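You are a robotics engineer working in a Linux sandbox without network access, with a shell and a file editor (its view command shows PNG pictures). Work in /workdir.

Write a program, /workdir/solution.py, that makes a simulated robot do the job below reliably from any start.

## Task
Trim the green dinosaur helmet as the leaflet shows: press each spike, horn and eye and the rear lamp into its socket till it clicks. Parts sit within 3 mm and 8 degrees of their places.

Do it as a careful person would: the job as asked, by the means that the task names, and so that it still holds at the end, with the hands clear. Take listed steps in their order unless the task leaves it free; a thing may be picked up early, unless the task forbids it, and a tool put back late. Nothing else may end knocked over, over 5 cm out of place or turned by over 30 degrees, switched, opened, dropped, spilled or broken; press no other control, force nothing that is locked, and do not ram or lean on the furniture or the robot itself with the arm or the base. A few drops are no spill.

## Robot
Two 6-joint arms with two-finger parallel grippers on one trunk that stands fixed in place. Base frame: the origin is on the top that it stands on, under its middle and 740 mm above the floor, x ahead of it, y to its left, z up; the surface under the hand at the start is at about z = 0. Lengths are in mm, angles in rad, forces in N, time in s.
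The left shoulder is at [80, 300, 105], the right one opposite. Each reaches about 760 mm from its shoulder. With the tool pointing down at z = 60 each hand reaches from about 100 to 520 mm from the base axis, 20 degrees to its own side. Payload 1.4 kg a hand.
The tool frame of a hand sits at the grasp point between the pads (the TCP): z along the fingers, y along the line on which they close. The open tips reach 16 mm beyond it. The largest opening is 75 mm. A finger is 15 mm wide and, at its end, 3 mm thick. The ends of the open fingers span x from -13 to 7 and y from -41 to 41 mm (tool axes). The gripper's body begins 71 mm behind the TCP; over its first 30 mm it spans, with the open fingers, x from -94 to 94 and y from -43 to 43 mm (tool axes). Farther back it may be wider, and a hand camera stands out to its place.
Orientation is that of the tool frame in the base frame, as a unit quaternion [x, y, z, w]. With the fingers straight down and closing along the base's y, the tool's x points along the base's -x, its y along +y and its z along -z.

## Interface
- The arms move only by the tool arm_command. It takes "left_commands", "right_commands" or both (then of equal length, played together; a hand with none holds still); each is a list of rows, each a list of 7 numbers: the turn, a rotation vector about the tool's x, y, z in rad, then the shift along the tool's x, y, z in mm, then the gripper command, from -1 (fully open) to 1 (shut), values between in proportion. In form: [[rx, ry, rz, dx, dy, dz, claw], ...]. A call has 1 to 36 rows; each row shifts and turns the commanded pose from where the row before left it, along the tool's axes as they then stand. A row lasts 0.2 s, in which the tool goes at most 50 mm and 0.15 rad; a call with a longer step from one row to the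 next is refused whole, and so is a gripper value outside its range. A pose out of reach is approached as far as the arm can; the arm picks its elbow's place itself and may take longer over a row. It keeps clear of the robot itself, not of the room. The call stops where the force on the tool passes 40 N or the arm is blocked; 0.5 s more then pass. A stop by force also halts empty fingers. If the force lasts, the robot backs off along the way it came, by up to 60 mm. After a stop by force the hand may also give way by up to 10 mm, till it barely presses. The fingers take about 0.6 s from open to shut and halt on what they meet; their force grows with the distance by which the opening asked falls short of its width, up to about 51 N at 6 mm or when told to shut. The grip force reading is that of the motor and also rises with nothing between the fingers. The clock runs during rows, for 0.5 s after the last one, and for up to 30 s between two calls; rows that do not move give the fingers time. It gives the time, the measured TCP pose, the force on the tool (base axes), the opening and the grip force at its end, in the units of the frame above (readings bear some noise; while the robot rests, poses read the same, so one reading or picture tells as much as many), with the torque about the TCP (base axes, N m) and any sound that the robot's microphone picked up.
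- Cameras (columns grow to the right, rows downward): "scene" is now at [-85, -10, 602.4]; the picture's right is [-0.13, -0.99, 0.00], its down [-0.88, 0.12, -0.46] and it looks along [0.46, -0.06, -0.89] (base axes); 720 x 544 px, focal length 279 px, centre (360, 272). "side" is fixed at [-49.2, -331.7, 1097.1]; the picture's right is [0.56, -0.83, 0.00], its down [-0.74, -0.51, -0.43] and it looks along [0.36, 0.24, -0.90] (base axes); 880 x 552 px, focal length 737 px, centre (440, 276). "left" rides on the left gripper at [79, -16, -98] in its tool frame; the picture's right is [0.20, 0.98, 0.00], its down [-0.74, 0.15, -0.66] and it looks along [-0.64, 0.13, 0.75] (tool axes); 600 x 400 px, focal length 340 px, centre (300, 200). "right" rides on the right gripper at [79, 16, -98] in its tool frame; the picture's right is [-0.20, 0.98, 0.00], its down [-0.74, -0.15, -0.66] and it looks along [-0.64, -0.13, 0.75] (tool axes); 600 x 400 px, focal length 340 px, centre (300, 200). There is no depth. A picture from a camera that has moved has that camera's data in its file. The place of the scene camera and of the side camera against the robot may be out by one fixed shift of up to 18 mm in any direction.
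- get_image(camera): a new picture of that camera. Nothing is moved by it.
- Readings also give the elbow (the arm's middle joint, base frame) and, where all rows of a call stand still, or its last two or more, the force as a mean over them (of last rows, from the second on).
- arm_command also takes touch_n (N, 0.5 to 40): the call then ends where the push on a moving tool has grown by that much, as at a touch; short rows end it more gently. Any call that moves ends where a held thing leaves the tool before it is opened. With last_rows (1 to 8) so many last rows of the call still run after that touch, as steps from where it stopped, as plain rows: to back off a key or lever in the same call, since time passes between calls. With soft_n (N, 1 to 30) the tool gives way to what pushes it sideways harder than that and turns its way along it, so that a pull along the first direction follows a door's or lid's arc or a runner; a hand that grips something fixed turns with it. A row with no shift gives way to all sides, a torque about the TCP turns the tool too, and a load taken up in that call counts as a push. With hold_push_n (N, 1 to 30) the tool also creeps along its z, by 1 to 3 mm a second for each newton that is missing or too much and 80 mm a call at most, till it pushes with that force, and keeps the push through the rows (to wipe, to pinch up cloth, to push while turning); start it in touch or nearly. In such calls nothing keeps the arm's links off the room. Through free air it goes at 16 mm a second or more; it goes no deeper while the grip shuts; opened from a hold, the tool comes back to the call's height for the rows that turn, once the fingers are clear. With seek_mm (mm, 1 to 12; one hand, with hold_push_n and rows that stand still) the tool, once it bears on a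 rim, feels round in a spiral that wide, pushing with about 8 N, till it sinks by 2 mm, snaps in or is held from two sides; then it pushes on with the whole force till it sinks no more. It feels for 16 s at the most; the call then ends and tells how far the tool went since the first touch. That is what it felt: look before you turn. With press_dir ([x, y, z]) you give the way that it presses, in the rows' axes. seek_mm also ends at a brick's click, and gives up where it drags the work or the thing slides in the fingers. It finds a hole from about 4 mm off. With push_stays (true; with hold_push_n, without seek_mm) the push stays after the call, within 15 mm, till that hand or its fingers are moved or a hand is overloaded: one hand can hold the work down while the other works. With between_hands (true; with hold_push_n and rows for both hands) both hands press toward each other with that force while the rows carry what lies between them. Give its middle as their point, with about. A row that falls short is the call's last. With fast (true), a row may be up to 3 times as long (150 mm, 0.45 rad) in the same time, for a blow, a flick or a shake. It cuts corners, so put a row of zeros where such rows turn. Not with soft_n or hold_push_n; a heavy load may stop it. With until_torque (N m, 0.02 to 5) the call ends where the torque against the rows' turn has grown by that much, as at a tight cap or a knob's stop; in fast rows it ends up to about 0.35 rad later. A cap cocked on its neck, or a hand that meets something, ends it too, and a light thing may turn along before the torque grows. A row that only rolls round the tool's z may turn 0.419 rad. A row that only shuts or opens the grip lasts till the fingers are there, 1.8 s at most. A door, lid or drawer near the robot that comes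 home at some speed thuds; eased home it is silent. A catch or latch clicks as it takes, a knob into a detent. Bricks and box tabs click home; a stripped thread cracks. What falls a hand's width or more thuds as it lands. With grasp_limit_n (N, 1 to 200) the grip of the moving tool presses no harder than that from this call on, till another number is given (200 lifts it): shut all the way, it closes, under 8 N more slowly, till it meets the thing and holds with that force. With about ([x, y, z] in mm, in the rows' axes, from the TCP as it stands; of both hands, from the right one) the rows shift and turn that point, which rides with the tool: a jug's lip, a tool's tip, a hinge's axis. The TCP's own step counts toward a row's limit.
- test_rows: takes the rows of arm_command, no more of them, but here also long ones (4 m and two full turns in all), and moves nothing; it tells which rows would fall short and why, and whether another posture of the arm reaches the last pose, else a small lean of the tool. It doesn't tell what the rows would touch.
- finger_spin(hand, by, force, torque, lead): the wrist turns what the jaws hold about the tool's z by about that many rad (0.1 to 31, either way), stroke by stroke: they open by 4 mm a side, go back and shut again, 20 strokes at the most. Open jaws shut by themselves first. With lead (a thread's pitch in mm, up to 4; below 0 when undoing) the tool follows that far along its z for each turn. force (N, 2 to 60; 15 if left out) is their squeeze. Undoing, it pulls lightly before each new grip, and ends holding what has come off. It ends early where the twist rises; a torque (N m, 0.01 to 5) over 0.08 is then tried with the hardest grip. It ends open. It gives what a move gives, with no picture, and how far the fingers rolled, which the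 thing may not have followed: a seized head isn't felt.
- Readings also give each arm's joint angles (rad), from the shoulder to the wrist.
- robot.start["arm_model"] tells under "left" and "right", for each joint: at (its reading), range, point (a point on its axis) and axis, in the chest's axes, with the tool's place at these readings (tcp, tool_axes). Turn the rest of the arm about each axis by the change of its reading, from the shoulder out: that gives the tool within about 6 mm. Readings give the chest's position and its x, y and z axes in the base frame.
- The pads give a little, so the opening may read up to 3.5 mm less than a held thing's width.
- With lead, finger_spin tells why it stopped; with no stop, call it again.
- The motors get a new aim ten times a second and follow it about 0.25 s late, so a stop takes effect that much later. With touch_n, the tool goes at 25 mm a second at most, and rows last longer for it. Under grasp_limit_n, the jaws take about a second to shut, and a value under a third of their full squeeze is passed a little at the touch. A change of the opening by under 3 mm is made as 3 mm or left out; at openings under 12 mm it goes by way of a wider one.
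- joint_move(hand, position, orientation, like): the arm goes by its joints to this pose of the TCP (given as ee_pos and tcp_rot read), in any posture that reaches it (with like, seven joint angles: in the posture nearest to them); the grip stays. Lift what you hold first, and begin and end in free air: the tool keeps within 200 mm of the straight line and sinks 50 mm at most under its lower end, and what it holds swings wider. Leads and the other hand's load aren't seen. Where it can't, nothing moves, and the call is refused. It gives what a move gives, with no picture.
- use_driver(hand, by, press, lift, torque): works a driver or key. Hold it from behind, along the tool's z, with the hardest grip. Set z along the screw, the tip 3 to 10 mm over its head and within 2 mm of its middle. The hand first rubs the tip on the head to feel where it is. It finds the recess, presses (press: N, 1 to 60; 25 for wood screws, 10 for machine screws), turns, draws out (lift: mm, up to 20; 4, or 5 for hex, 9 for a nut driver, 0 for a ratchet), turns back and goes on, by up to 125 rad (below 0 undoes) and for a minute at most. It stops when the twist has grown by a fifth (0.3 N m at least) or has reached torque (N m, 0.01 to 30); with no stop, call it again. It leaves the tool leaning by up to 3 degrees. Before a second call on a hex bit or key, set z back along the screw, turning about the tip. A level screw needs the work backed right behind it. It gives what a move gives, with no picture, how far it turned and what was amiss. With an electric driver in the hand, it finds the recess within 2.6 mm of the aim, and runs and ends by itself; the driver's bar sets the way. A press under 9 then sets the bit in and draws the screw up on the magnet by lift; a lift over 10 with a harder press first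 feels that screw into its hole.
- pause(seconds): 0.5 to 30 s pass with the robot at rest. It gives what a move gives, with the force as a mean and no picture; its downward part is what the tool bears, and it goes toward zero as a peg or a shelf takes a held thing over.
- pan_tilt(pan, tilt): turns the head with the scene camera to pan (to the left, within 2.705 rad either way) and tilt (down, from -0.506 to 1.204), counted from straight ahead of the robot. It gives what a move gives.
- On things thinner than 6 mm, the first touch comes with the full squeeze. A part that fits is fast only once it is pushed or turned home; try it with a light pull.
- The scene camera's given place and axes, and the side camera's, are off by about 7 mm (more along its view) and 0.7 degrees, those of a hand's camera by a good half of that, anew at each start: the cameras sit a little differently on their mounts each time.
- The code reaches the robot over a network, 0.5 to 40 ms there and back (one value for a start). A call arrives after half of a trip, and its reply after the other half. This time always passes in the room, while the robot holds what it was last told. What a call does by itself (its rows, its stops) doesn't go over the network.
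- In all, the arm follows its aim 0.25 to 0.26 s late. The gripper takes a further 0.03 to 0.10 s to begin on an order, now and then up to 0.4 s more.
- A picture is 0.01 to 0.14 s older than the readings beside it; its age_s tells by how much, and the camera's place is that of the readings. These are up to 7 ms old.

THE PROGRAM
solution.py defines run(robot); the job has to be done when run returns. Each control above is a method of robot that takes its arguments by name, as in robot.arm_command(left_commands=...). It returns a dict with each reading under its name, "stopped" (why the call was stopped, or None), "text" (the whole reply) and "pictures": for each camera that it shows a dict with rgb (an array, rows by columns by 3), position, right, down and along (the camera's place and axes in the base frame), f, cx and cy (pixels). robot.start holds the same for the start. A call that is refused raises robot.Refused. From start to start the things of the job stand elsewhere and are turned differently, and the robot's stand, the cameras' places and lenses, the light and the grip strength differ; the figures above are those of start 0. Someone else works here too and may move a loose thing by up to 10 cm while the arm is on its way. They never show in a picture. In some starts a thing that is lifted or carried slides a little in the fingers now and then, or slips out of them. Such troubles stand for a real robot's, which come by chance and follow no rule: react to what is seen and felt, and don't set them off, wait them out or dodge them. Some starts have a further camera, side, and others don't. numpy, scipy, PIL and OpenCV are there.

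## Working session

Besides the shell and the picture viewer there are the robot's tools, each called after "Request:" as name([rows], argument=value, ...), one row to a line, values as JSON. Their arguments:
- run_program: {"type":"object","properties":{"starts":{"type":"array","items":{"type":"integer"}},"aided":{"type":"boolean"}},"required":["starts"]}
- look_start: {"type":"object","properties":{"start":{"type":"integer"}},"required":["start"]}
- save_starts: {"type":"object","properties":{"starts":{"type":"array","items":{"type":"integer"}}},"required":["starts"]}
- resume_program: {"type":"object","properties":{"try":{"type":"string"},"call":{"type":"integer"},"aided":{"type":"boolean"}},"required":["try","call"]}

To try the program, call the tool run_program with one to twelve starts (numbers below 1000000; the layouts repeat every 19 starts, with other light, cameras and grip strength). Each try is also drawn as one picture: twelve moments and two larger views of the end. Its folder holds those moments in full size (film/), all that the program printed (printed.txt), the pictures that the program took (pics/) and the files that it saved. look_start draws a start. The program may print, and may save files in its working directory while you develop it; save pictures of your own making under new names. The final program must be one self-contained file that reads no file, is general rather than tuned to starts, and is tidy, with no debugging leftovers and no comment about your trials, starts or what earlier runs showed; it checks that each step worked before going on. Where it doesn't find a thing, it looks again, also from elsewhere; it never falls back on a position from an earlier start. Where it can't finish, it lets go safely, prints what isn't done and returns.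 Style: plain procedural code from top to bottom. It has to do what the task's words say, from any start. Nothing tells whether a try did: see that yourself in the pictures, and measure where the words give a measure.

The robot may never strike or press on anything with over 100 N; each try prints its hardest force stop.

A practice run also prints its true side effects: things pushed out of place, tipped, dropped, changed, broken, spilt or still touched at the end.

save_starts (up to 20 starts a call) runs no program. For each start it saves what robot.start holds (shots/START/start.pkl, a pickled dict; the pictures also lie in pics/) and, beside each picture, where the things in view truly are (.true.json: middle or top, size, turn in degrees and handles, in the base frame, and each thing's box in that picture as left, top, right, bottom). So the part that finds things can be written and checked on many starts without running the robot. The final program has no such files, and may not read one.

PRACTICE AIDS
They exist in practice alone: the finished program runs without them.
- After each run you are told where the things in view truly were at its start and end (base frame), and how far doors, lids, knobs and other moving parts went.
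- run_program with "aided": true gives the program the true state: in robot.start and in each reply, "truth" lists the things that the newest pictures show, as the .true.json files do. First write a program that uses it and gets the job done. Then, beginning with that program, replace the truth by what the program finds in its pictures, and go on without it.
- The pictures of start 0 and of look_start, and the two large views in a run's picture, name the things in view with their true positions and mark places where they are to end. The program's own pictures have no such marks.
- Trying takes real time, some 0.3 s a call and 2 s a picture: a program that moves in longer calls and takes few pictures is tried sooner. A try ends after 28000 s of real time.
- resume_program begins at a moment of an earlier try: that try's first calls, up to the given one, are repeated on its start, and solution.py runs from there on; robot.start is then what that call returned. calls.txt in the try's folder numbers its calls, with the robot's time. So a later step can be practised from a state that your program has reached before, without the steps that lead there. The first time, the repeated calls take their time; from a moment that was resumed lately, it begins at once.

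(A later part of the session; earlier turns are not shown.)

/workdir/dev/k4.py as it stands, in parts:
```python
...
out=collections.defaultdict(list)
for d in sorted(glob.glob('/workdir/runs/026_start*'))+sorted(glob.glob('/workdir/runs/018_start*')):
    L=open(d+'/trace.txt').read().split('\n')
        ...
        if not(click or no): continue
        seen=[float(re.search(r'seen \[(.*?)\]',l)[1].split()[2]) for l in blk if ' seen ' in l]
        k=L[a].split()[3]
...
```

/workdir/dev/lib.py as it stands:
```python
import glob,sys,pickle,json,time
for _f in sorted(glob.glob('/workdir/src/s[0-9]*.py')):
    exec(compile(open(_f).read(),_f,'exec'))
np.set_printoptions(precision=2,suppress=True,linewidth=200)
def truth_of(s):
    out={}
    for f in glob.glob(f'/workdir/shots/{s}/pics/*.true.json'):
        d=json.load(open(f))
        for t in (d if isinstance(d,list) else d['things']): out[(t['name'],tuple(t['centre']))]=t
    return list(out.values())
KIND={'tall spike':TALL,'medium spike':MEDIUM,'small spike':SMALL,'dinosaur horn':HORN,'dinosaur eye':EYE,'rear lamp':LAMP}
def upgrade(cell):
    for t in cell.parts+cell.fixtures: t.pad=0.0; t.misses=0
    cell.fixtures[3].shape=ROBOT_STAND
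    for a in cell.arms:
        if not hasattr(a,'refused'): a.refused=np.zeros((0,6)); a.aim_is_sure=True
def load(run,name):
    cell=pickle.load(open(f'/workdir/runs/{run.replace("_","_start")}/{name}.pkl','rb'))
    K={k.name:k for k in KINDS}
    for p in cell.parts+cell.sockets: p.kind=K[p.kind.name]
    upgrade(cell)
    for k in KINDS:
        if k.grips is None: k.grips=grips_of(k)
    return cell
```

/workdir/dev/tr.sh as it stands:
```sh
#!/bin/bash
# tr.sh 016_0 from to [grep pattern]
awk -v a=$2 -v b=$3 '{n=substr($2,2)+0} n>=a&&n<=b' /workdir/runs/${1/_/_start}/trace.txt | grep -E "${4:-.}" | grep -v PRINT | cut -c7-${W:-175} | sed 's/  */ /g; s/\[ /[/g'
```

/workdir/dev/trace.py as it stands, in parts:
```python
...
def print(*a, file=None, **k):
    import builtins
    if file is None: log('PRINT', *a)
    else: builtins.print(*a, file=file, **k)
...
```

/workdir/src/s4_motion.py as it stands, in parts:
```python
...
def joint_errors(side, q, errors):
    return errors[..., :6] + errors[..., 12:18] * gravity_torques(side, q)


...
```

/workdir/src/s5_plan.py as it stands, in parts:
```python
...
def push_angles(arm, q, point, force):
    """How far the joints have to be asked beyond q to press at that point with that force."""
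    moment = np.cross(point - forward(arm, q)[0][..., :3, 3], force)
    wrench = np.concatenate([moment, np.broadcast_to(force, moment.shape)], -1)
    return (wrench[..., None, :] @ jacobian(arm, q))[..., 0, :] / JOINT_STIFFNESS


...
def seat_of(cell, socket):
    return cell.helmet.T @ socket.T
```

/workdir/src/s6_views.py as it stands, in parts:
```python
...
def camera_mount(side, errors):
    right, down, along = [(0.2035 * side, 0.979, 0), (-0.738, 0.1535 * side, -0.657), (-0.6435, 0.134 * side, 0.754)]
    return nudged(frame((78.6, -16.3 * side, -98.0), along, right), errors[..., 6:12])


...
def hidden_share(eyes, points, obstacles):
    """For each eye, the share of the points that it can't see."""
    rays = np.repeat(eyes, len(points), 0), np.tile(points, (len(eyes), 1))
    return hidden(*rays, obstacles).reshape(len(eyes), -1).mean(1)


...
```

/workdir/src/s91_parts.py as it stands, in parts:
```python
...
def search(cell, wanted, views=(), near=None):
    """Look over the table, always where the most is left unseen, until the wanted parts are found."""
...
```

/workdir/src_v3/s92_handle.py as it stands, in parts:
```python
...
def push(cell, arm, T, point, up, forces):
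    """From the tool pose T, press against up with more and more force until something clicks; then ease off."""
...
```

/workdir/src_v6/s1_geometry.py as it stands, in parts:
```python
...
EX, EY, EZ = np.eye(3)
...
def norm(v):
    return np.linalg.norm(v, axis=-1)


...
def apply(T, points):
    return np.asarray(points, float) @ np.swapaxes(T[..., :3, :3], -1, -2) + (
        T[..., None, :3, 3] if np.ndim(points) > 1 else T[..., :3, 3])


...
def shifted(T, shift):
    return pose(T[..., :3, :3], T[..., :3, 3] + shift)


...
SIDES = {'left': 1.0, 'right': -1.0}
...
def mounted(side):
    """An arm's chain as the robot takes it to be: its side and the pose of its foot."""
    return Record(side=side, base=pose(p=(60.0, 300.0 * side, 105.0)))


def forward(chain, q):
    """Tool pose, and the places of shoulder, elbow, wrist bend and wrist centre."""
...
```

```bash
cd /workdir; W=150 dev/tr.sh 028_60 255 340 | tail -32; cat runs/028_start60/printed.txt | tail -5
```

```text
#295 SETBACK the left arm would fall short
#298 CHECK True 0.62 [0.0 0.0 0.0][0.0 0.0 0.0]
#298 SHOVE medium spike [127.3 -232.2 5.9]
#301 SETBACK the left arm would fall short
#301 SHOVE medium spike [127.3 -232.2 5.9]
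#302 SETBACK the left arm would fall short
#302 SHOVE medium spike [127.3 -232.2 5.9]
#303 SETBACK the left arm would fall short
#306 CHECK True 0.62 [0.0 0.0 0.0][0.0 0.0 0.0]
#306 SHOVE medium spike [127.3 -232.2 5.9]
#309 SETBACK the left arm would fall short
#309 SHOVE medium spike [127.3 -232.2 5.9]
#310 SETBACK the left arm would fall short
#310 SHOVE medium spike [127.3 -232.2 5.9]
#311 SETBACK the left arm would fall short
#314 CHECK True 0.66 [0.0 0.0 0.0][0.0 0.0 0.0]
#314 SHOVE medium spike [127.3 -232.2 5.9]
#317 SETBACK the left arm would fall short
#317 SHOVE medium spike [127.3 -232.2 5.9]
#318 SETBACK the left arm would fall short
#318 SHOVE medium spike [127.3 -232.2 5.9]
#319 SETBACK the left arm would fall short
#322 CHECK True 0.63 [0.0 0.0 0.0][0.0 0.0 0.0]
#322 SHOVE medium spike [127.3 -232.2 5.9]
#325 SETBACK the left arm would fall short
#325 SHOVE medium spike [127.3 -232.2 5.9]
#326 SETBACK the left arm would fall short
#326 SHOVE medium spike [127.3 -232.2 5.9]
#327 SETBACK the left arm would fall short
#330 CHECK True 0.65 [0.0 0.0 0.0][0.0 0.0 0.0]
#330 SHOVE medium spike [127.3 -232.2 5.9]
#333 SETBACK the left arm would fall short
real 999 sim 588 clicked 3
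```

```bash
cd /workdir; for s in 42 47 53 55 68; do echo == $s; W=100 dev/tr.sh 028_$s 0 3000 "OPEN|DRAWOUT|snap|pop|blocked|DELIVER.*->S" | grep -A100 -m1 "DELIVER horn.*->S" | sed 's/ c[0-9.]* ->S.*//; s/HEARD ..heard: //; s/STOP stopped in row/B/; s/(l.*//; s/DELIVER/\n/' | grep -v SETBACK | tr '\n' ' ' | sed 's/  */ /g' | fold -w 220; echo; done
```

```text
== 42
#586 horn left w19 p0 #638 OPEN tip 1.1 #646 snap'] #647 OPEN tip 2.6 clicked #676 horn right w19 p-35 #701 snap'] #702 OPEN tip -0.6 clicked #726 eye left w27 p0 #750 snap'] #751 OPEN tip -0.2 clicked #784 OPEN tip -35.
5 clicked #809 eye left w27 p55 #827 snap'] #828 OPEN tip 0.2 clicked #863 OPEN tip -7.6 clicked #888 lamp left w22 p80 #924 snap'] #925 OPEN tip 0.8 clicked 
== 47
#746 horn left w19 p0 #770 snap'] #771 OPEN tip 4.6 clicked #820 horn left w19 p65 #845 snap'] #845 B 3 #845 OPEN tip 0.5 clicked #877 eye left w27 p15 #933 snap'] #934 OPEN tip 2.3 clicked #963 eye right w27 p0 #987 OPE
N tip -2.2 #997 snap'] #998 OPEN tip 4.0 clicked #1032 OPEN tip -6.8 clicked #1053 lamp left w22 p80 #1077 snap'] #1078 OPEN tip 1.1 clicked 
== 53
#691 horn left w19 p0 #727 snap'] #728 OPEN tip 4.1 clicked #752 horn right w19 p0 #776 snap'] #777 OPEN tip -0.1 clicked #805 eye right w27 p-30 #827 OPEN tip -1.6 #836 snap'] #837 OPEN tip 3.0 clicked #860 eye right w2
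7 p30 #882 snap'] #883 OPEN tip 0.0 clicked #916 OPEN tip -7.8 clicked #947 OPEN tip -5.6 clicked #982 OPEN tip -3.1 clicked #1003 lamp left w22 p85 #1006 lamp left w22 p85 #1067 OPEN tip -1.7 #1073 B 3 #1078 B 3 #1080 O
PEN tip 3.0 #1086 snap'] #1086 B 6 #1086 OPEN tip 3.1 clicked 
== 55
#822 horn left w19 p0 #847 snap'] #848 OPEN tip -0.6 clicked #875 horn right w19 p-30 #899 snap'] #900 OPEN tip 0.1 clicked #926 eye right w27 p30 #1036 OPEN tip -103.9 clicked #1057 eye left w27 p75 #1078 B 3 #1083 B 3 
#1085 OPEN tip 0.4 #1091 B 3 #1096 B 3 #1098 DRAWOUT #1103 eye left w27 p75 #1200 DRAWOUT #1218 OPEN tip 3.6 #1239 eye left w27 p80 #1253 B 3 #1258 B 3 #1259 OPEN tip 0.9 #1265 B 3 #1270 B 3 #1271 OPEN tip 2.3 #1277 snap
'] #1277 B 6 #1277 OPEN tip 3.4 clicked #1304 eye right w27 p65 #1329 OPEN tip -2.4 #1336 snap'] #1337 OPEN tip 0.4 clicked #1369 OPEN tip -5.2 clicked #1390 lamp left w22 p80 #1413 snap'] #1414 OPEN tip 1.2 clicked 
== 68
#934 horn left w19 p40 #955 snap'] #956 OPEN tip 1.9 clicked #996 horn right w19 p-40 #1017 snap'] #1018 OPEN tip -0.3 clicked #1043 eye left w27 p0 #1078 snap'] #1079 OPEN tip 0.8 clicked #1102 eye right w27 p-35 #1125 
snap'] #1126 OPEN tip -0.1 clicked #1159 OPEN tip -33.2 clicked #1189 OPEN tip -4.4 clicked #1215 OPEN tip -4.6 clicked #1244 OPEN tip -4.0 clicked #1264 lamp right w41 p65 #1388 DRAWOUT #1401 OPEN tip -6.6 #1427 OPEN ti
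p -3.5 #1456 OPEN tip -6.5 #1488 OPEN tip -4.7 #1514 OPEN tip -5.4 #1542 OPEN tip -5.7 #1570 OPEN tip -3.9 #1597 OPEN tip -5.3 #1623 OPEN tip -4.9 #1645 lamp right w41 p65 #1772 DRAWOUT #1786 OPEN tip -6.7 #1816 lamp rig
ht w41 p65 #1841 OPEN tip -9.6 #1848 snap'] #1849 OPEN tip -1.0 clicked 
```

```bash
cd /workdir/dev; export OMP_NUM_THREADS=1; cat > k8.py <<'E'
from lib import *
import re,os
for d in sorted(glob.glob('/workdir/runs/'+sys.argv[1]+'_start*')):
    S={s[0]:s for s in pickle.load(open(d+'/sends.pkl','rb'))}
    for l in open(d+'/trace.txt'):
        if 'SETBACK something holds' in l:
            n=int(re.search(r'#(\d+)',l)[1]); s=S.get(n)
            if s is None: print(l); continue
            ch=mounted(SIDES[s[1]]); q0,aims,q=s[4],s[6],s[7]
            print(d[-2:],n,s[1],s[2],len(aims),'from',forward(ch,q0)[0][:3,3].round(0),'to',forward(ch,q)[0][:3,3].round(0),'lag',np.degrees(aims[-1]-q).round(1),'F',s[8])
E
python k8.py 028; python k8.py 026 | wc -l; grep -n "JOINT_LEVERS =" ../src/*.py
```

```text
42 759 left travel 24 from [ 246. -103.  130.] to [265. 544. 334.] lag [-0.3  0.7 -2.2  1.2 -0.5 -0.5] F [-0.2, -0.1, -2.5]
42 856 right travel 3 from [581. -17.  34.] to [577. -17.  79.] lag [-0.1  2.8 -4.1  2.2  0.1  0.1] F [-1.3, -1.9, -0.6]
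47 169 left travel 24 from [313. 562. 336.] to [402. -11. 179.] lag [ 0.3  1.6 -0.9  3.3 -0.9 -1.9] F [1.8, 0.7, 0.5]
47 854 left travel 3 from [ 316. -198.  172.] to [ 311. -214.  194.] lag [ 0.2  0.1  1.1 -0.6  0.5  0.5] F [-0.4, 3.6, -1.1]
53 404 right travel 4 from [ 476. -402.   43.] to [ 502. -408.   84.] lag [ 0.1 -1.3  3.3 -2.1  0.2  0.4] F [-3.0, 0.4, -0.5]
53 1006 left travel 21 from [319. 307.  88.] to [ 482. -223.  114.] lag [ 0.3 -0.5 -2.3  0.5 -0.1  0.1] F [4.4, -2.8, -1.9]
55 374 left travel 22 from [ 290. -111.  204.] to [291. 543. 311.] lag [-0.4 -0.8 -0.5 -0.1  0.1 -0.3] F [0.5, -0.7, -0.3]
55 563 left travel 21 from [290. 542. 332.] to [324.  11. 181.] lag [ 0.1  1.6 -1.   2.  -0.7 -1.4] F [0.6, 0.1, 0.5]
68 884 left travel 33 from [292. 545. 324.] to [457. -35. 128.] lag [-0.6 -0.2  0.3  3.5 -0.5 -3.7] F [-0.2, 0.2, 0.9]
38
../src/s1_geometry.py:114:JOINT_LEVERS = np.array([420.0, 440.0, 360.0, 260.0, 190.0, 130.0])
```

```bash
cd /workdir; W=125 dev/tr.sh 028_68 1130 1850 "PICK|DELIVER|SETBACK|inspect" | cut -c1-110; W=125 dev/tr.sh 028_68 1264 1330 "TAP|more|watch|second"
```

```text
#1143 inspect lamp [260.2 -38.2 10.8] tilt 93 moved [-0.1 0.5 -0.1]
#1143 PICK lamp left w41 p-60 c0.3 ->T 9.7 [162.7 38.5 10.8]
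#1153 DELIVER lamp left w41 p-60 c0.3 ->T 10.0 [162.7 38.5 10.8]
#1169 inspect lamp [167.0 40.7 10.2] tilt 93 moved [2.9 0.6 -3.9]
#1169 PICK lamp right w41 p65 c0.9 ->S 6.4 [415.1 -174.4 100.3]
#1182 DELIVER lamp right w41 p65 c0.9 ->T 10.5 [161.6 -557.3 10.8]
#1199 inspect lamp [162.2 -553.4 11.2] tilt 89 moved [-0.3 3.3 -0.8]
#1199 PICK lamp right w41 p65 c0.9 ->S 6.4 [415.1 -174.4 100.3]
#1209 DELIVER lamp right w41 p65 c0.9 ->T 10.6 [161.6 -557.3 10.8]
#1226 inspect lamp [158.9 -557.9 11.1] tilt 92 moved [-2.1 -0.6 -1.5]
#1226 PICK lamp right w41 p65 c0.9 ->S 6.4 [415.1 -174.4 100.3]
#1238 DELIVER lamp right w41 p65 c0.9 ->T 10.8 [161.6 -557.3 10.8]
#1255 inspect lamp [161.0 -556.7 12.1] tilt 92 moved [-0.3 -0.0 0.2]
#1255 PICK lamp right w41 p65 c0.9 ->S 6.4 [415.1 -174.4 100.3]
#1264 DELIVER lamp right w41 p65 c0.9 ->S 6.6 [415.1 -174.4 100.3]
#1388 SETBACK the peg did not find its hole
#1393 DELIVER lamp right w41 p65 c0.9 ->T 11.5 [161.6 -557.3 10.8]
#1411 inspect lamp [162.0 -551.7 11.3] tilt 91 moved [0.9 2.7 4.1]
#1411 PICK lamp right w41 p65 c0.9 ->S 7.3 [415.1 -174.4 100.3]
#1421 DELIVER lamp right w41 p65 c0.9 ->T 11.2 [161.6 -557.3 10.8]
#1438 inspect lamp [161.2 -554.4 12.2] tilt 90 moved [-0.1 1.0 0.4]
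#1438 PICK lamp right w41 p65 c0.9 ->S 6.4 [415.1 -174.4 100.3]
#1450 DELIVER lamp right w41 p65 c0.9 ->T 11.1 [161.6 -557.3 10.8]
#1469 inspect lamp [161.1 -554.5 12.6] tilt 91 moved [-0.1 0.5 0.1]
#1469 PICK lamp right w41 p65 c0.9 ->S 6.4 [415.1 -174.4 100.3]
#1482 DELIVER lamp right w41 p65 c0.9 ->T 11.2 [161.6 -557.3 10.8]
#1499 inspect lamp [161.1 -556.8 12.7] tilt 93 moved [-0.5 0.3 0.5]
#1499 PICK lamp right w41 p65 c0.9 ->S 6.9 [415.1 -174.4 100.3]
#1508 DELIVER lamp right w41 p65 c0.9 ->T 11.5 [161.6 -557.3 10.8]
#1524 inspect lamp [160.7 -555.9 11.1] tilt 90 moved [-0.6 0.4 -1.2]
#1524 PICK lamp right w41 p65 c0.9 ->S 6.4 [415.1 -174.4 100.3]
#1536 DELIVER lamp right w41 p65 c0.9 ->T 11.5 [161.6 -557.3 10.8]
#1552 inspect lamp [161.6 -556.8 12.7] tilt 92 moved [-0.8 -0.0 0.3]
#1552 PICK lamp right w41 p65 c0.9 ->S 6.5 [415.1 -174.4 100.3]
#1564 DELIVER lamp right w41 p65 c0.9 ->T 11.1 [161.6 -557.3 10.8]
#1581 inspect lamp [163.5 -554.2 12.3] tilt 93 moved [0.8 1.2 -0.1]
#1581 PICK lamp right w41 p65 c0.9 ->S 7.3 [415.1 -174.4 100.3]
#1591 DELIVER lamp right w41 p65 c0.9 ->T 11.2 [161.6 -557.3 10.8]
#1607 inspect lamp [163.3 -556.5 11.2] tilt 91 moved [-0.3 2.5 -1.6]
#1607 PICK lamp right w41 p65 c0.9 ->S 7.3 [415.1 -174.4 100.3]
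#1617 DELIVER lamp right w41 p65 c0.9 ->T 11.5 [161.6 -557.3 10.8]
#1633 inspect lamp [163.3 -555.5 12.7] tilt 89 moved [0.2 1.4 -0.0]
#1633 PICK lamp right w41 p65 c0.9 ->S 6.7 [415.1 -174.4 100.3]
#1645 DELIVER lamp right w41 p65 c0.9 ->S 6.9 [415.1 -174.4 100.3]
#1772 SETBACK the peg did not find its hole
#1777 DELIVER lamp right w41 p65 c0.9 ->T 11.5 [156.9 -560.0 10.8]
#1803 inspect lamp [153.2 -551.8 11.2] tilt 92 moved [1.6 0.4 4.3]
#1803 PICK lamp right w41 p65 c0.9 ->S 6.7 [415.1 -174.4 100.3]
#1816 DELIVER lamp right w41 p65 c0.9 ->S 7.9 [415.1 -174.4 100.3]
#1268 watch 2.3
#1272 second 0.41/14 [0.2 -0.4 -0.4][-9.7 1.4 8.8] ov299
#1275 second 0.43/18 [-0.1 0.1 0.0][-13.1 2.0 6.2] ov301
#1283 second 0.49/17 [0.2 -0.3 -0.4][-12.3 1.7 6.3] ov303
#1283 TAP from [0.0 -0.0 4.0] read [-1.7 1.9 2.8] seen [-0.1 0.6 5.5] -
#1287 second 0.45/15 [0.2 -0.1 -0.1][-12.7 1.8 6.2] ov305
#1295 second 0.48/15 [0.2 -0.5 -0.0][-12.1 1.8 6.5] ov307
#1295 TAP from [1.1 -0.8 4.3] read [-1.0 2.2 3.4] seen [0.2 0.6 5.7] -
#1299 second 0.42/15 [-0.1 -0.1 -0.2][-12.3 1.7 6.4] ov309
#1305 second 0.46/18 [0.3 -0.2 -0.3][-12.4 1.8 6.4] ov311
#1305 TAP from [-1.6 -0.7 7.6] read [-2.1 1.8 4.3] seen [-1.3 -0.3 5.1] -
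#1309 second 0.56/17 [0.2 -0.1 -0.5][-12.5 1.6 6.4] ov313
#1317 second 0.47/15 [-0.0 -0.2 -0.1][-12.5 2.0 6.4] ov315
#1317 TAP from [2.6 -1.1 9.4] read [1.3 0.4 4.7] seen [1.9 -2.4 5.9] -
#1321 second 0.45/15 [0.1 0.2 -0.2][-12.3 1.8 6.4] ov317
#1327 second 0.44/15 [0.1 -0.1 0.0][-12.6 1.9 6.5] ov319
#1327 TAP from [2.8 -0.3 9.4] read [0.6 1.5 4.9] seen [1.5 -0.5 6.1] -
```

```bash
cd /workdir; W=150 dev/tr.sh 028_68 1264 1283 | cut -c1-140; python - <<'E'
import cv2,numpy as np,glob
ims=[cv2.imread(glob.glob(f'/workdir/runs/028_start68/ov/{n}_*')[0]) for n in (300,301)]
cv2.imwrite('/tmp/v.png',np.hstack(ims))
E
```

```text
#1264 held 0.69/124 w41.1 change [0.4 0.5 0.2][0.2 -0.1 -1.2] vs plan [0.4 0.5 0.2][0.8 -0.1 -1.5] ov296
#1264 DELIVER lamp right w41 p65 c0.9 ->S 6.6 [415.1 -174.4 100.3]
#1268 anchor green 0.51/294 hand [-0.3 0.3 0.9][-4.3 0.4 1.0] thing 
#1268 held 0.66/75 w41.0 change [-0.3 10.7 -0.2][-6.8 -0.0 7.4] vs plan [0.2 11.3 -0.0][-6.1 -0.1 6.0] ov297
#1268 watch 2.3
#1271 anchor green 0.54/293 hand [0.2 0.1 -0.2][-0.4 0.1 0.4] thing 
#1271 held 0.66/73 w41.0 change [0.0 0.8 0.0][-0.7 0.0 0.8] vs plan [0.2 12.0 0.0][-6.8 -0.1 6.8] ov298
#1272 anchor green 0.66/330 hand [-0.3 0.1 1.1][-4.7 3.7 0.3] thing 
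#1272 second 0.41/14 [0.2 -0.4 -0.4][-9.7 1.4 8.8] ov299
#1274 anchor green 0.54/405 hand [0.2 -0.6 0.1][1.0 0.1 0.2] thing 
#1274 held 0.74/37 w41.0 change [-0.1 1.8 0.1][-0.6 -0.1 0.4] vs plan [0.1 13.8 0.1][-7.3 -0.2 7.2] ov300
#1275 anchor green 0.65/312 hand [-0.1 0.1 0.1][-0.3 0.1 -0.3] thing 
#1275 second 0.43/18 [-0.1 0.1 0.0][-13.1 2.0 6.2] ov301
#1279 settle 4 1.2
#1281 push F 5.7 side 0.6 depth -3.1 side 2.3 turn 0.4 w41.0 
#1282 anchor green 0.53/382 hand [-0.4 0.2 -0.4][3.2 -1.0 0.4] thing 
#1282 held 0.72/38 w41.0 change [0.0 0.4 -0.0][-0.0 -0.1 -0.1] vs plan [0.1 14.2 0.0][-7.3 -0.3 7.0] ov302
#1283 anchor green 0.64/288 hand [-0.1 0.1 -0.1][2.4 -0.5 -0.5] thing 
#1283 second 0.49/17 [0.2 -0.3 -0.4][-12.3 1.7 6.3] ov303
#1283 TAP from [0.0 -0.0 4.0] read [-1.7 1.9 2.8] seen [-0.1 0.6 5.5] -
```

View /tmp/v.png

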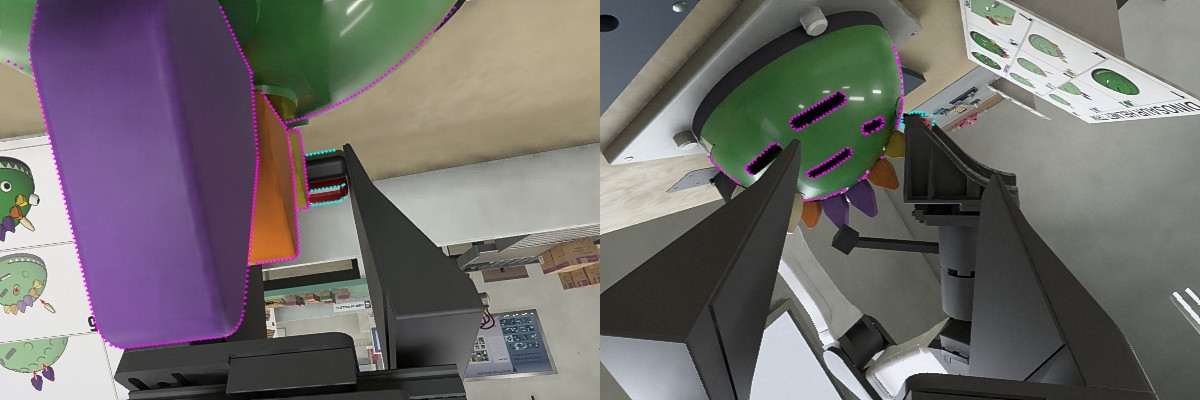

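```bash
cd /workdir/dev; export OMP_NUM_THREADS=1; cat > k9.py <<'E'
from lib import *
import re,os
rows=[]
for d in sorted(glob.glob('/workdir/runs/026_start*'))+sorted(glob.glob('/workdir/runs/028_start*')):
    run=os.path.basename(d).replace('_start','_'); L=open(d+'/trace.txt').read().split('\n')
    S=pickle.load(open(d+'/sends.pkl','rb'))
    idx=[i for i,l in enumerate(L) if ' DELIVER ' in l or ' PICK ' in l or 'SETDOWN' in l]+[len(L)]
    for a,b in zip(idx,idx[1:]):
        if ' DELIVER ' not in L[a] or '->S' not in L[a]: continue
        blk=L[a:b]; n=int(re.search(r'#(\d+)',L[a])[1]); push=[l for l in blk if ' push ' in l]
        if not push: continue
        m=int(re.search(r'#(\d+)',push[0])[1]); s=min(S,key=lambda s:abs(s[0]-m))
        cell=load(run,f'c{n}'); arm=[x for x in cell.arms if x.held is not None]
        if not arm: continue
        arm=arm[0]; goal=np.array(re.search(r'\[(.*?)\]',L[a])[1].split(),float)
        home=min([seat_of(cell,k) for k in cell.sockets],key=lambda T:norm(T[:3,3]-goal))
        q=s[7]+joint_errors(arm.side,s[7],arm.errors); T=forward(arm,q)[0]; P=forward(arm,q+push_angles(arm,q,home[:3,3],-22*home[:3,2]))[0]
        eye=(T@camera_mount(arm.side,arm.errors))[:3,3]
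        hid=hidden_share(eye[None],apply(shifted(T@arm.in_hand,0*EZ),arm.held.kind.probes),[p for p in cell.parts if p.socket is not None])[0]
        rows.append((norm((P-T)[:3,3]),sum('STOP' in l and 'blocked' in l for l in blk),any('snap' in l for l in blk),hid,sum('TAP' in l for l in blk),run,n,' '.join(L[a].split()[3:8]).split(' c')[0]))
R=np.array([r[:5] for r in rows],float)
for lo in range(20,130,10):
    k=(R[:,0]>=lo)&(R[:,0]<lo+10)
    if k.any(): print(lo,k.sum(),'blocked',(R[k,1]>0).sum(),'noclick',(R[k,2]==0).sum(),'taps',R[k,4].mean().round(1))
for r in rows:
    if r[1] or r[3]>0.15 or r[4]>4: print(round(r[0]),r[1],r[2],f'{r[3]:.2f}',*r[4:])
E
python k9.py
```

```text
20 13 blocked 0 noclick 1 taps 1.3
30 28 blocked 0 noclick 7 taps 1.4
40 13 blocked 0 noclick 2 taps 1.3
50 27 blocked 0 noclick 2 taps 1.1
60 24 blocked 0 noclick 0 taps 1.1
70 13 blocked 0 noclick 0 taps 1.5
80 4 blocked 0 noclick 0 taps 1.5
90 17 blocked 0 noclick 0 taps 1.2
100 5 blocked 0 noclick 0 taps 1.6
110 10 blocked 0 noclick 0 taps 1.1
120 13 blocked 0 noclick 0 taps 1.2
101 0 True 0.42 3 026_21 309 medium spike right w12 p40
121 0 True 0.79 1 026_21 547 small spike right w12 p55
97 0 True 0.42 2 026_23 369 medium spike right w12 p40
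123 0 True 0.58 2 026_23 575 small spike right w12 p55
142 1 False 0.00 1 026_23 659 horn left w19 p60
147 1 False 0.00 3 026_23 899 eye left w27 p60
162 0 True 0.50 1 026_23 966 eye left w27 p70
91 0 True 0.44 1 026_28 155 tall spike right w12 p35
105 0 True 0.74 1 026_28 379 medium spike right w12 p45
118 0 True 0.63 1 026_28 469 small spike right w12 p55
101 0 True 0.42 2 026_29 362 medium spike right w12 p40
119 0 True 1.00 1 026_29 487 small spike right w12 p55
78 0 True 1.00 2 026_29 816 horn right w19 p65
157 1 True 0.00 3 026_29 1217 lamp left w22 p85
66 0 True 0.44 1 026_33 141 tall spike right w12 p25
80 0 True 0.42 1 026_33 365 medium spike right w12 p35
119 0 True 0.63 1 026_33 453 small spike right w12 p55
69 0 True 0.16 1 026_33 600 small spike left w12 p5
53 0 True 0.33 1 026_33 645 horn right w19 p45
93 0 True 1.00 3 026_33 721 horn right w19 p65
111 0 True 0.38 1 026_33 809 eye right w27 p75
99 0 True 0.47 1 026_34 243 medium spike right w12 p40
127 0 True 0.68 1 026_34 677 small spike right w12 p55
189 0 False 0.54 10 026_34 946 eye left w27 p80
72 0 True 1.00 1 026_34 1285 eye right w27 p70
97 0 True 0.53 1 026_35 337 medium spike right w12 p40
122 0 True 0.53 1 026_35 571 small spike right w12 p55
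78 0 True 1.00 1 026_35 688 horn right w19 p60
75 0 True 1.00 1 026_35 771 eye right w27 p70
96 0 True 0.50 1 026_36 141 tall spike right w12 p35
107 0 True 0.79 1 026_36 393 medium spike right w12 p45
119 0 True 0.63 1 026_36 790 small spike right w12 p55
69 0 True 0.54 1 026_36 910 horn right w19 p60
162 2 False 0.85 1 026_36 1092 eye left w27 p80
165 2 False 0.92 1 026_36 1124 eye left w27 p80
160 0 True 0.54 1 026_36 1182 eye left w27 p75
87 0 True 0.42 3 026_37 341 medium spike right w12 p35
122 0 True 1.00 1 026_37 533 small spike right w12 p55
167 1 True 0.11 1 026_37 863 lamp left w22 p85
74 0 True 0.53 1 026_46 302 medium spike right w12 p35
91 0 True 0.53 1 026_46 528 small spike right w12 p45
147 1 True 0.00 1 026_46 775 horn left w19 p65
93 0 True 0.53 1 026_49 551 medium spike right w12 p40
97 0 True 0.53 1 026_49 631 small spike right w12 p45
99 0 True 0.47 1 028_42 374 medium spike right w12 p40
121 0 True 0.95 1 028_42 540 small spike right w12 p55
149 0 True 0.19 1 028_42 809 eye left w27 p55
95 0 True 0.61 1 028_47 163 tall spike right w12 p35
99 0 True 0.47 2 028_47 365 medium spike right w12 p40
120 0 True 1.00 1 028_47 464 small spike right w12 p55
163 1 True 0.50 1 028_47 820 horn left w19 p65
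82 0 True 0.53 1 028_53 254 medium spike right w12 p35
122 0 True 0.58 1 028_53 640 small spike right w12 p55
159 3 True 0.00 4 028_53 1006 lamp left w22 p85
92 0 True 0.50 1 028_55 139 tall spike right w12 p35
119 0 True 0.79 1 028_55 461 medium spike right w12 p50
119 0 True 0.58 1 028_55 774 small spike right w12 p55
163 4 False 0.50 1 028_55 1057 eye left w27 p75
165 0 False 0.58 10 028_55 1103 eye left w27 p75
163 5 True 0.65 1 028_55 1239 eye left w27 p80
95 0 True 1.00 1 028_55 1304 eye right w27 p65
79 0 True 0.58 1 028_68 595 medium spike right w12 p35
104 0 True 0.58 1 028_68 878 small spike right w12 p50
159 0 False 0.42 10 028_68 1264 lamp right w41 p65
159 0 False 0.47 10 028_68 1645 lamp right w41 p65
123 0 True 0.47 1 028_68 1816 lamp right w41 p65
```

```bash
cd /workdir; W=130 dev/tr.sh 028_68 1645 1668 "held|TAP|second"; echo; W=130 dev/tr.sh 028_55 1057 1125 "held|TAP|more|push|second|DRAW|SETB" | cut -c1-110 | sed 's/change.*vs plan//'; grep -n "def covered" -A12 src/s6_views.py
```

```text
#1645 held 0.72/115 w40.8 change [0.7 0.6 0.0][0.7 -0.2 0.4] vs plan [0.7 0.9 0.0][0.8 -0.2 1.5] ov391
#1649 held 0.62/90 w40.8 change [-0.3 5.1 -0.4][-0.8 0.1 -0.4] vs plan [0.4 6.1 -0.4][0.0 -0.0 1.1] ov392
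#1652 held 0.64/88 w40.8 change [0.0 -0.0 -0.0][-0.0 0.0 0.0] vs plan [0.4 6.0 -0.4][0.0 -0.0 1.1] ov393
#1653 second 0.47/29 [-1.7 -2.3 -0.4][-1.0 -0.1 -0.6] ov394
#1655 held 0.72/52 w40.8 change [-0.0 5.6 0.2][-7.0 -0.3 9.5] vs plan [0.3 11.6 -0.2][-7.0 -0.4 10.7] ov395
#1656 second 0.35/30 [-1.9 -1.9 -0.8][-11.4 1.7 6.6] ov396
#1661 held 0.73/41 w40.8 change [-0.1 1.9 0.0][-1.2 0.2 1.3] vs plan [0.3 13.5 -0.2][-8.2 -0.2 12.0] ov397
#1662 second 0.28/34 [0.2 -0.7 -0.1][-11.0 1.6 5.1] ov398
#1662 TAP from [0.0 -0.0 4.0] read [-1.4 1.1 2.9] seen [-0.4 1.2 5.6] -
#1665 held 0.72/49 w40.8 change [-0.1 0.2 0.1][-0.3 0.1 0.5] vs plan [0.2 13.7 -0.1][-8.5 -0.0 12.5] ov399
#1666 second 0.29/34 [0.2 -0.3 -0.2][-12.7 1.6 4.2] ov400

#1057 held 0.77/56 w25.0  [-0.0 2.8 -0.0][-2.0 0.4 2.1] ov301
#1061 held 0.81/41 w25.0  [-0.1 0.1 0.1][-1.4 0.1 1.8] ov302
#1064 held 0.80/40 w25.0  [-0.1 0.3 0.1][-1.4 0.1 1.8] ov303
#1065 second 0.89/43 [0.9 -0.7 0.5][-0.0 2.5 1.1] ov304
#1067 held 0.82/30 w25.0  [0.1 -0.2 -0.3][-1.0 0.0 1.3] ov305
#1068 second 0.81/41 [1.2 -0.5 0.7][-0.2 1.8 0.6] ov306
#1072 push F 3.9 side 2.7 depth -8.6 side 0.7 turn 0.9 w25.0 
#1073 held 0.00/0 w25.0  [0.2 1.2 -0.1][-1.0 0.0 1.3] ov307
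#1074 second 0.82/40 [0.6 -0.3 0.5][-0.2 1.1 1.1] ov308
#1074 TAP from [0.0 0.0 4.0] read [-0.9 0.2 -13.1] seen [-0.3 -0.2 -11.1] W
#1075 push F 8.7 side 3.3 depth -2.6 side 0.7 turn 0.3 w25.0 
#1076 held 0.00/0 w25.0  [0.1 2.0 -0.0][-1.0 0.0 1.3] ov309
#1077 second 0.83/40 [0.1 -0.1 0.1][-0.2 1.0 1.3] ov310
#1077 more from [-0.2 0.0 4.0] read [-0.9 0.9 -15.7] seen [-0.4 -0.1 -11.2] W
#1078 SETBACK the left arm was stopped: stopped in row 3 (left hand): the arm was blocked; the commanded pose 
#1078 push F -0.3 side 0.5 depth 7.3 side 2.9 turn 2.2 w25.0 
#1080 push F 3.2 side 1.2 depth -4.8 side 2.4 turn 1.3 w25.0 
#1081 push F 8.7 side 0.5 depth -1.8 side 0.6 turn 0.3 w25.0 
#1082 push F 11.2 side 1.3 depth -1.6 side 0.3 turn 0.3 w25.0 
#1083 SETBACK the left arm was stopped: stopped in row 3 (left hand): the arm was blocked; the commanded pose 
#1083 push F -0.1 side 0.6 depth 8.5 side 2.9 turn 2.4 w25.0 
#1084 held 0.00/0 w25.0  [0.1 2.2 -0.0][-1.0 0.0 1.3] ov311
#1085 second 0.82/42 [1.1 -0.5 1.1][0.3 0.5 0.9] ov312
#1085 more from [-0.2 0.0 4.0] read [3.0 2.7 -7.5] seen [-0.1 0.3 -7.6] W
#1090 push F 6.6 side 0.6 depth -5.7 side 1.7 turn 1.0 w24.2 
#1091 SETBACK the left arm was stopped: stopped in row 3 (left hand): the arm was blocked; the commanded pose 
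#1091 push F 0.7 side 0.7 depth 6.0 side 2.3 turn 1.7 w24.2 
#1093 push F 4.3 side 0.7 depth -4.4 side 2.0 turn 1.2 w24.2 
#1094 push F 5.5 side 0.8 depth -1.9 side 0.1 turn 0.3 w24.2 
#1095 push F 11.0 side 0.7 depth -1.7 side 0.6 turn 0.3 w24.2 
#1096 SETBACK the left arm was stopped: stopped in row 3 (left hand): the arm was blocked; the commanded pose 
#1096 push F 0.1 side 0.6 depth 9.4 side 3.3 turn 2.6 w24.2 
#1097 held 0.00/0 w24.2  [0.0 3.7 0.0][1.2 0.0 2.2] ov313
#1098 second 0.84/40 [1.0 0.0 1.4][-0.4 1.2 -0.3] ov314
#1098 more from [-0.1 0.0 1.7] read [5.9 5.6 -4.2] seen [0.5 0.1 -4.7] W
#1098 SETBACK the eye did not click
#1098 DRAWOUT
#1109 held 0.80/55 w24.2  [0.1 4.9 -0.7][1.4 0.0 4.5] ov315
#1110 held 0.80/54 w24.2  [0.1 4.8 -0.7][1.5 0.0 4.4] ov316
#1112 held 0.80/28 w24.2  [0.1 3.0 -0.3][2.0 -0.2 4.1] ov317
#1115 push F 3.2 side 1.0 depth -1.9 side 0.5 turn 0.3 w24.2 
#1116 held 0.85/23 w24.2  [0.0 2.9 -0.2][1.8 -0.2 4.3] ov318
#1116 TAP from [0.0 0.0 4.0] read [0.9 -0.1 -3.0] seen [1.2 -1.0 -1.3] -
#1119 held 0.85/22 w24.2  [0.0 2.3 -0.2][1.9 -0.2 4.3] ov319
#1125 push F 4.2 side 1.5 depth -2.3 side 0.6 turn 0.5 w24.2 
81:def covered(view, points, but=None, by_parts=True):
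82-    """Which points something other than that thing hides."""
83-    blocked = ~in_picture(view, project(view, points))
84-    for other, margin in view.blockers + [(part, 0.5) for part in view.parts if by_parts and part.T is not None]:
85-        if other is not but and not blocked.all():
86-            blocked[~blocked] = hidden(view.C[:3, 3], points[~blocked], [other], margin, 0.5 if margin > 0 else 4.0)
87-    return blocked
88-
89-
90-def footprint(view, thing):
91-    """The pixels that a thing covers."""
92-    mask = np.zeros(view.rgb.shape[:2], np.uint8)
93-    for piece in solids(thing.shape):
```

```bash
cd /workdir/dev; cat > k10.py <<'E'
import glob,re,os,numpy as np
for d in sorted(glob.glob('/workdir/runs/0[12][68]_start*')):
    if '016' in d: continue
    L=open(d+'/trace.txt').read().split('\n')
    idx=[i for i,l in enumerate(L) if ' DELIVER ' in l or ' PICK ' in l or 'SETDOWN' in l]+[len(L)]
    for a,b in zip(idx,idx[1:]):
        blk=L[a:b]; held=[l for l in blk if ' held ' in l and 'change' in l]
        for i,l in enumerate(held):
            v=np.array(re.search(r'change \[(.*?)\]\[(.*?)\]',l).expand(r'\1 \2').split(),float)
            if np.linalg.norm(v[3:])>4.5 or abs(v[1])>9:
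                print(d[-11:].replace('start',''),l.split()[1],' '.join(L[a].split()[2:8]).split(' c')[0].replace(' spike',''),re.search(r'->.',L[a])[0] if '->' in L[a] else '',i,l.split()[3],v[[1,3,5]],'taps',sum('TAP' in x for x in blk),'snap'*any('snap' in x for x in blk))
E
python k10.py
```

```text
018_26 #1051 DELIVER lamp left w22 p85 ->S 3 0.51/81 [-3.9  3.6 -3.8] taps 3 snap
018_31 #1009 PICK lamp right w22 p50 ->T 0 0.19/97 [23.1 -2.5  3. ] taps 0 
018_32 #64 PICK tall right w12 p20 ->S 0 0.63/66 [-5.5  8.1 14.1] taps 0 
026_33 #331 DELIVER medium right w27 p50 ->H 0 0.77/79 [ 3.1  3.3 -3.2] taps 1 
026_33 #813 DELIVER eye right w27 p75 ->S 0 0.66/34 [-9.1  2.8 -0.8] taps 1 snap
026_34 #632 DELIVER small left w27 p55 ->H 0 0.79/79 [ 1.9  3.6 -3.7] taps 2 
026_34 #1514 DELIVER lamp left w22 p85 ->T 0 0.65/87 [ 2.4 -3.3  3.1] taps 0 
026_35 #387 PICK small right w27 p-40 ->H 0 0.77/42 [ 1.9 -1.9  4.4] taps 0 
026_36 #1220 PICK lamp left w22 p45 ->T 0 0.71/58 [ 2.6 -2.6  6.1] taps 0 
028_47 #1026 PICK lamp left w22 p50 ->T 0 0.70/70 [ 6.1 -6.   6.3] taps 0 
028_55 #1034 DELIVER eye left w27 p230 ->T 0 0.81/55 [ 1.5 -4.5  4.2] taps 0 
028_68 #878 PICK small right w12 p50 ->S 0 0.75/56 [ 0.5 13.6 10.7] taps 0 
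028_68 #1268 DELIVER lamp right w41 p65 ->S 0 0.66/75 [10.7 -6.8  7.4] taps 10 
028_68 #1655 DELIVER lamp right w41 p65 ->S 2 0.72/52 [ 5.6 -7.   9.5] taps 10 
028_68 #1834 DELIVER lamp right w41 p65 ->S 3 0.62/40 [11.2 -6.5  6.1] taps 1 snap
```

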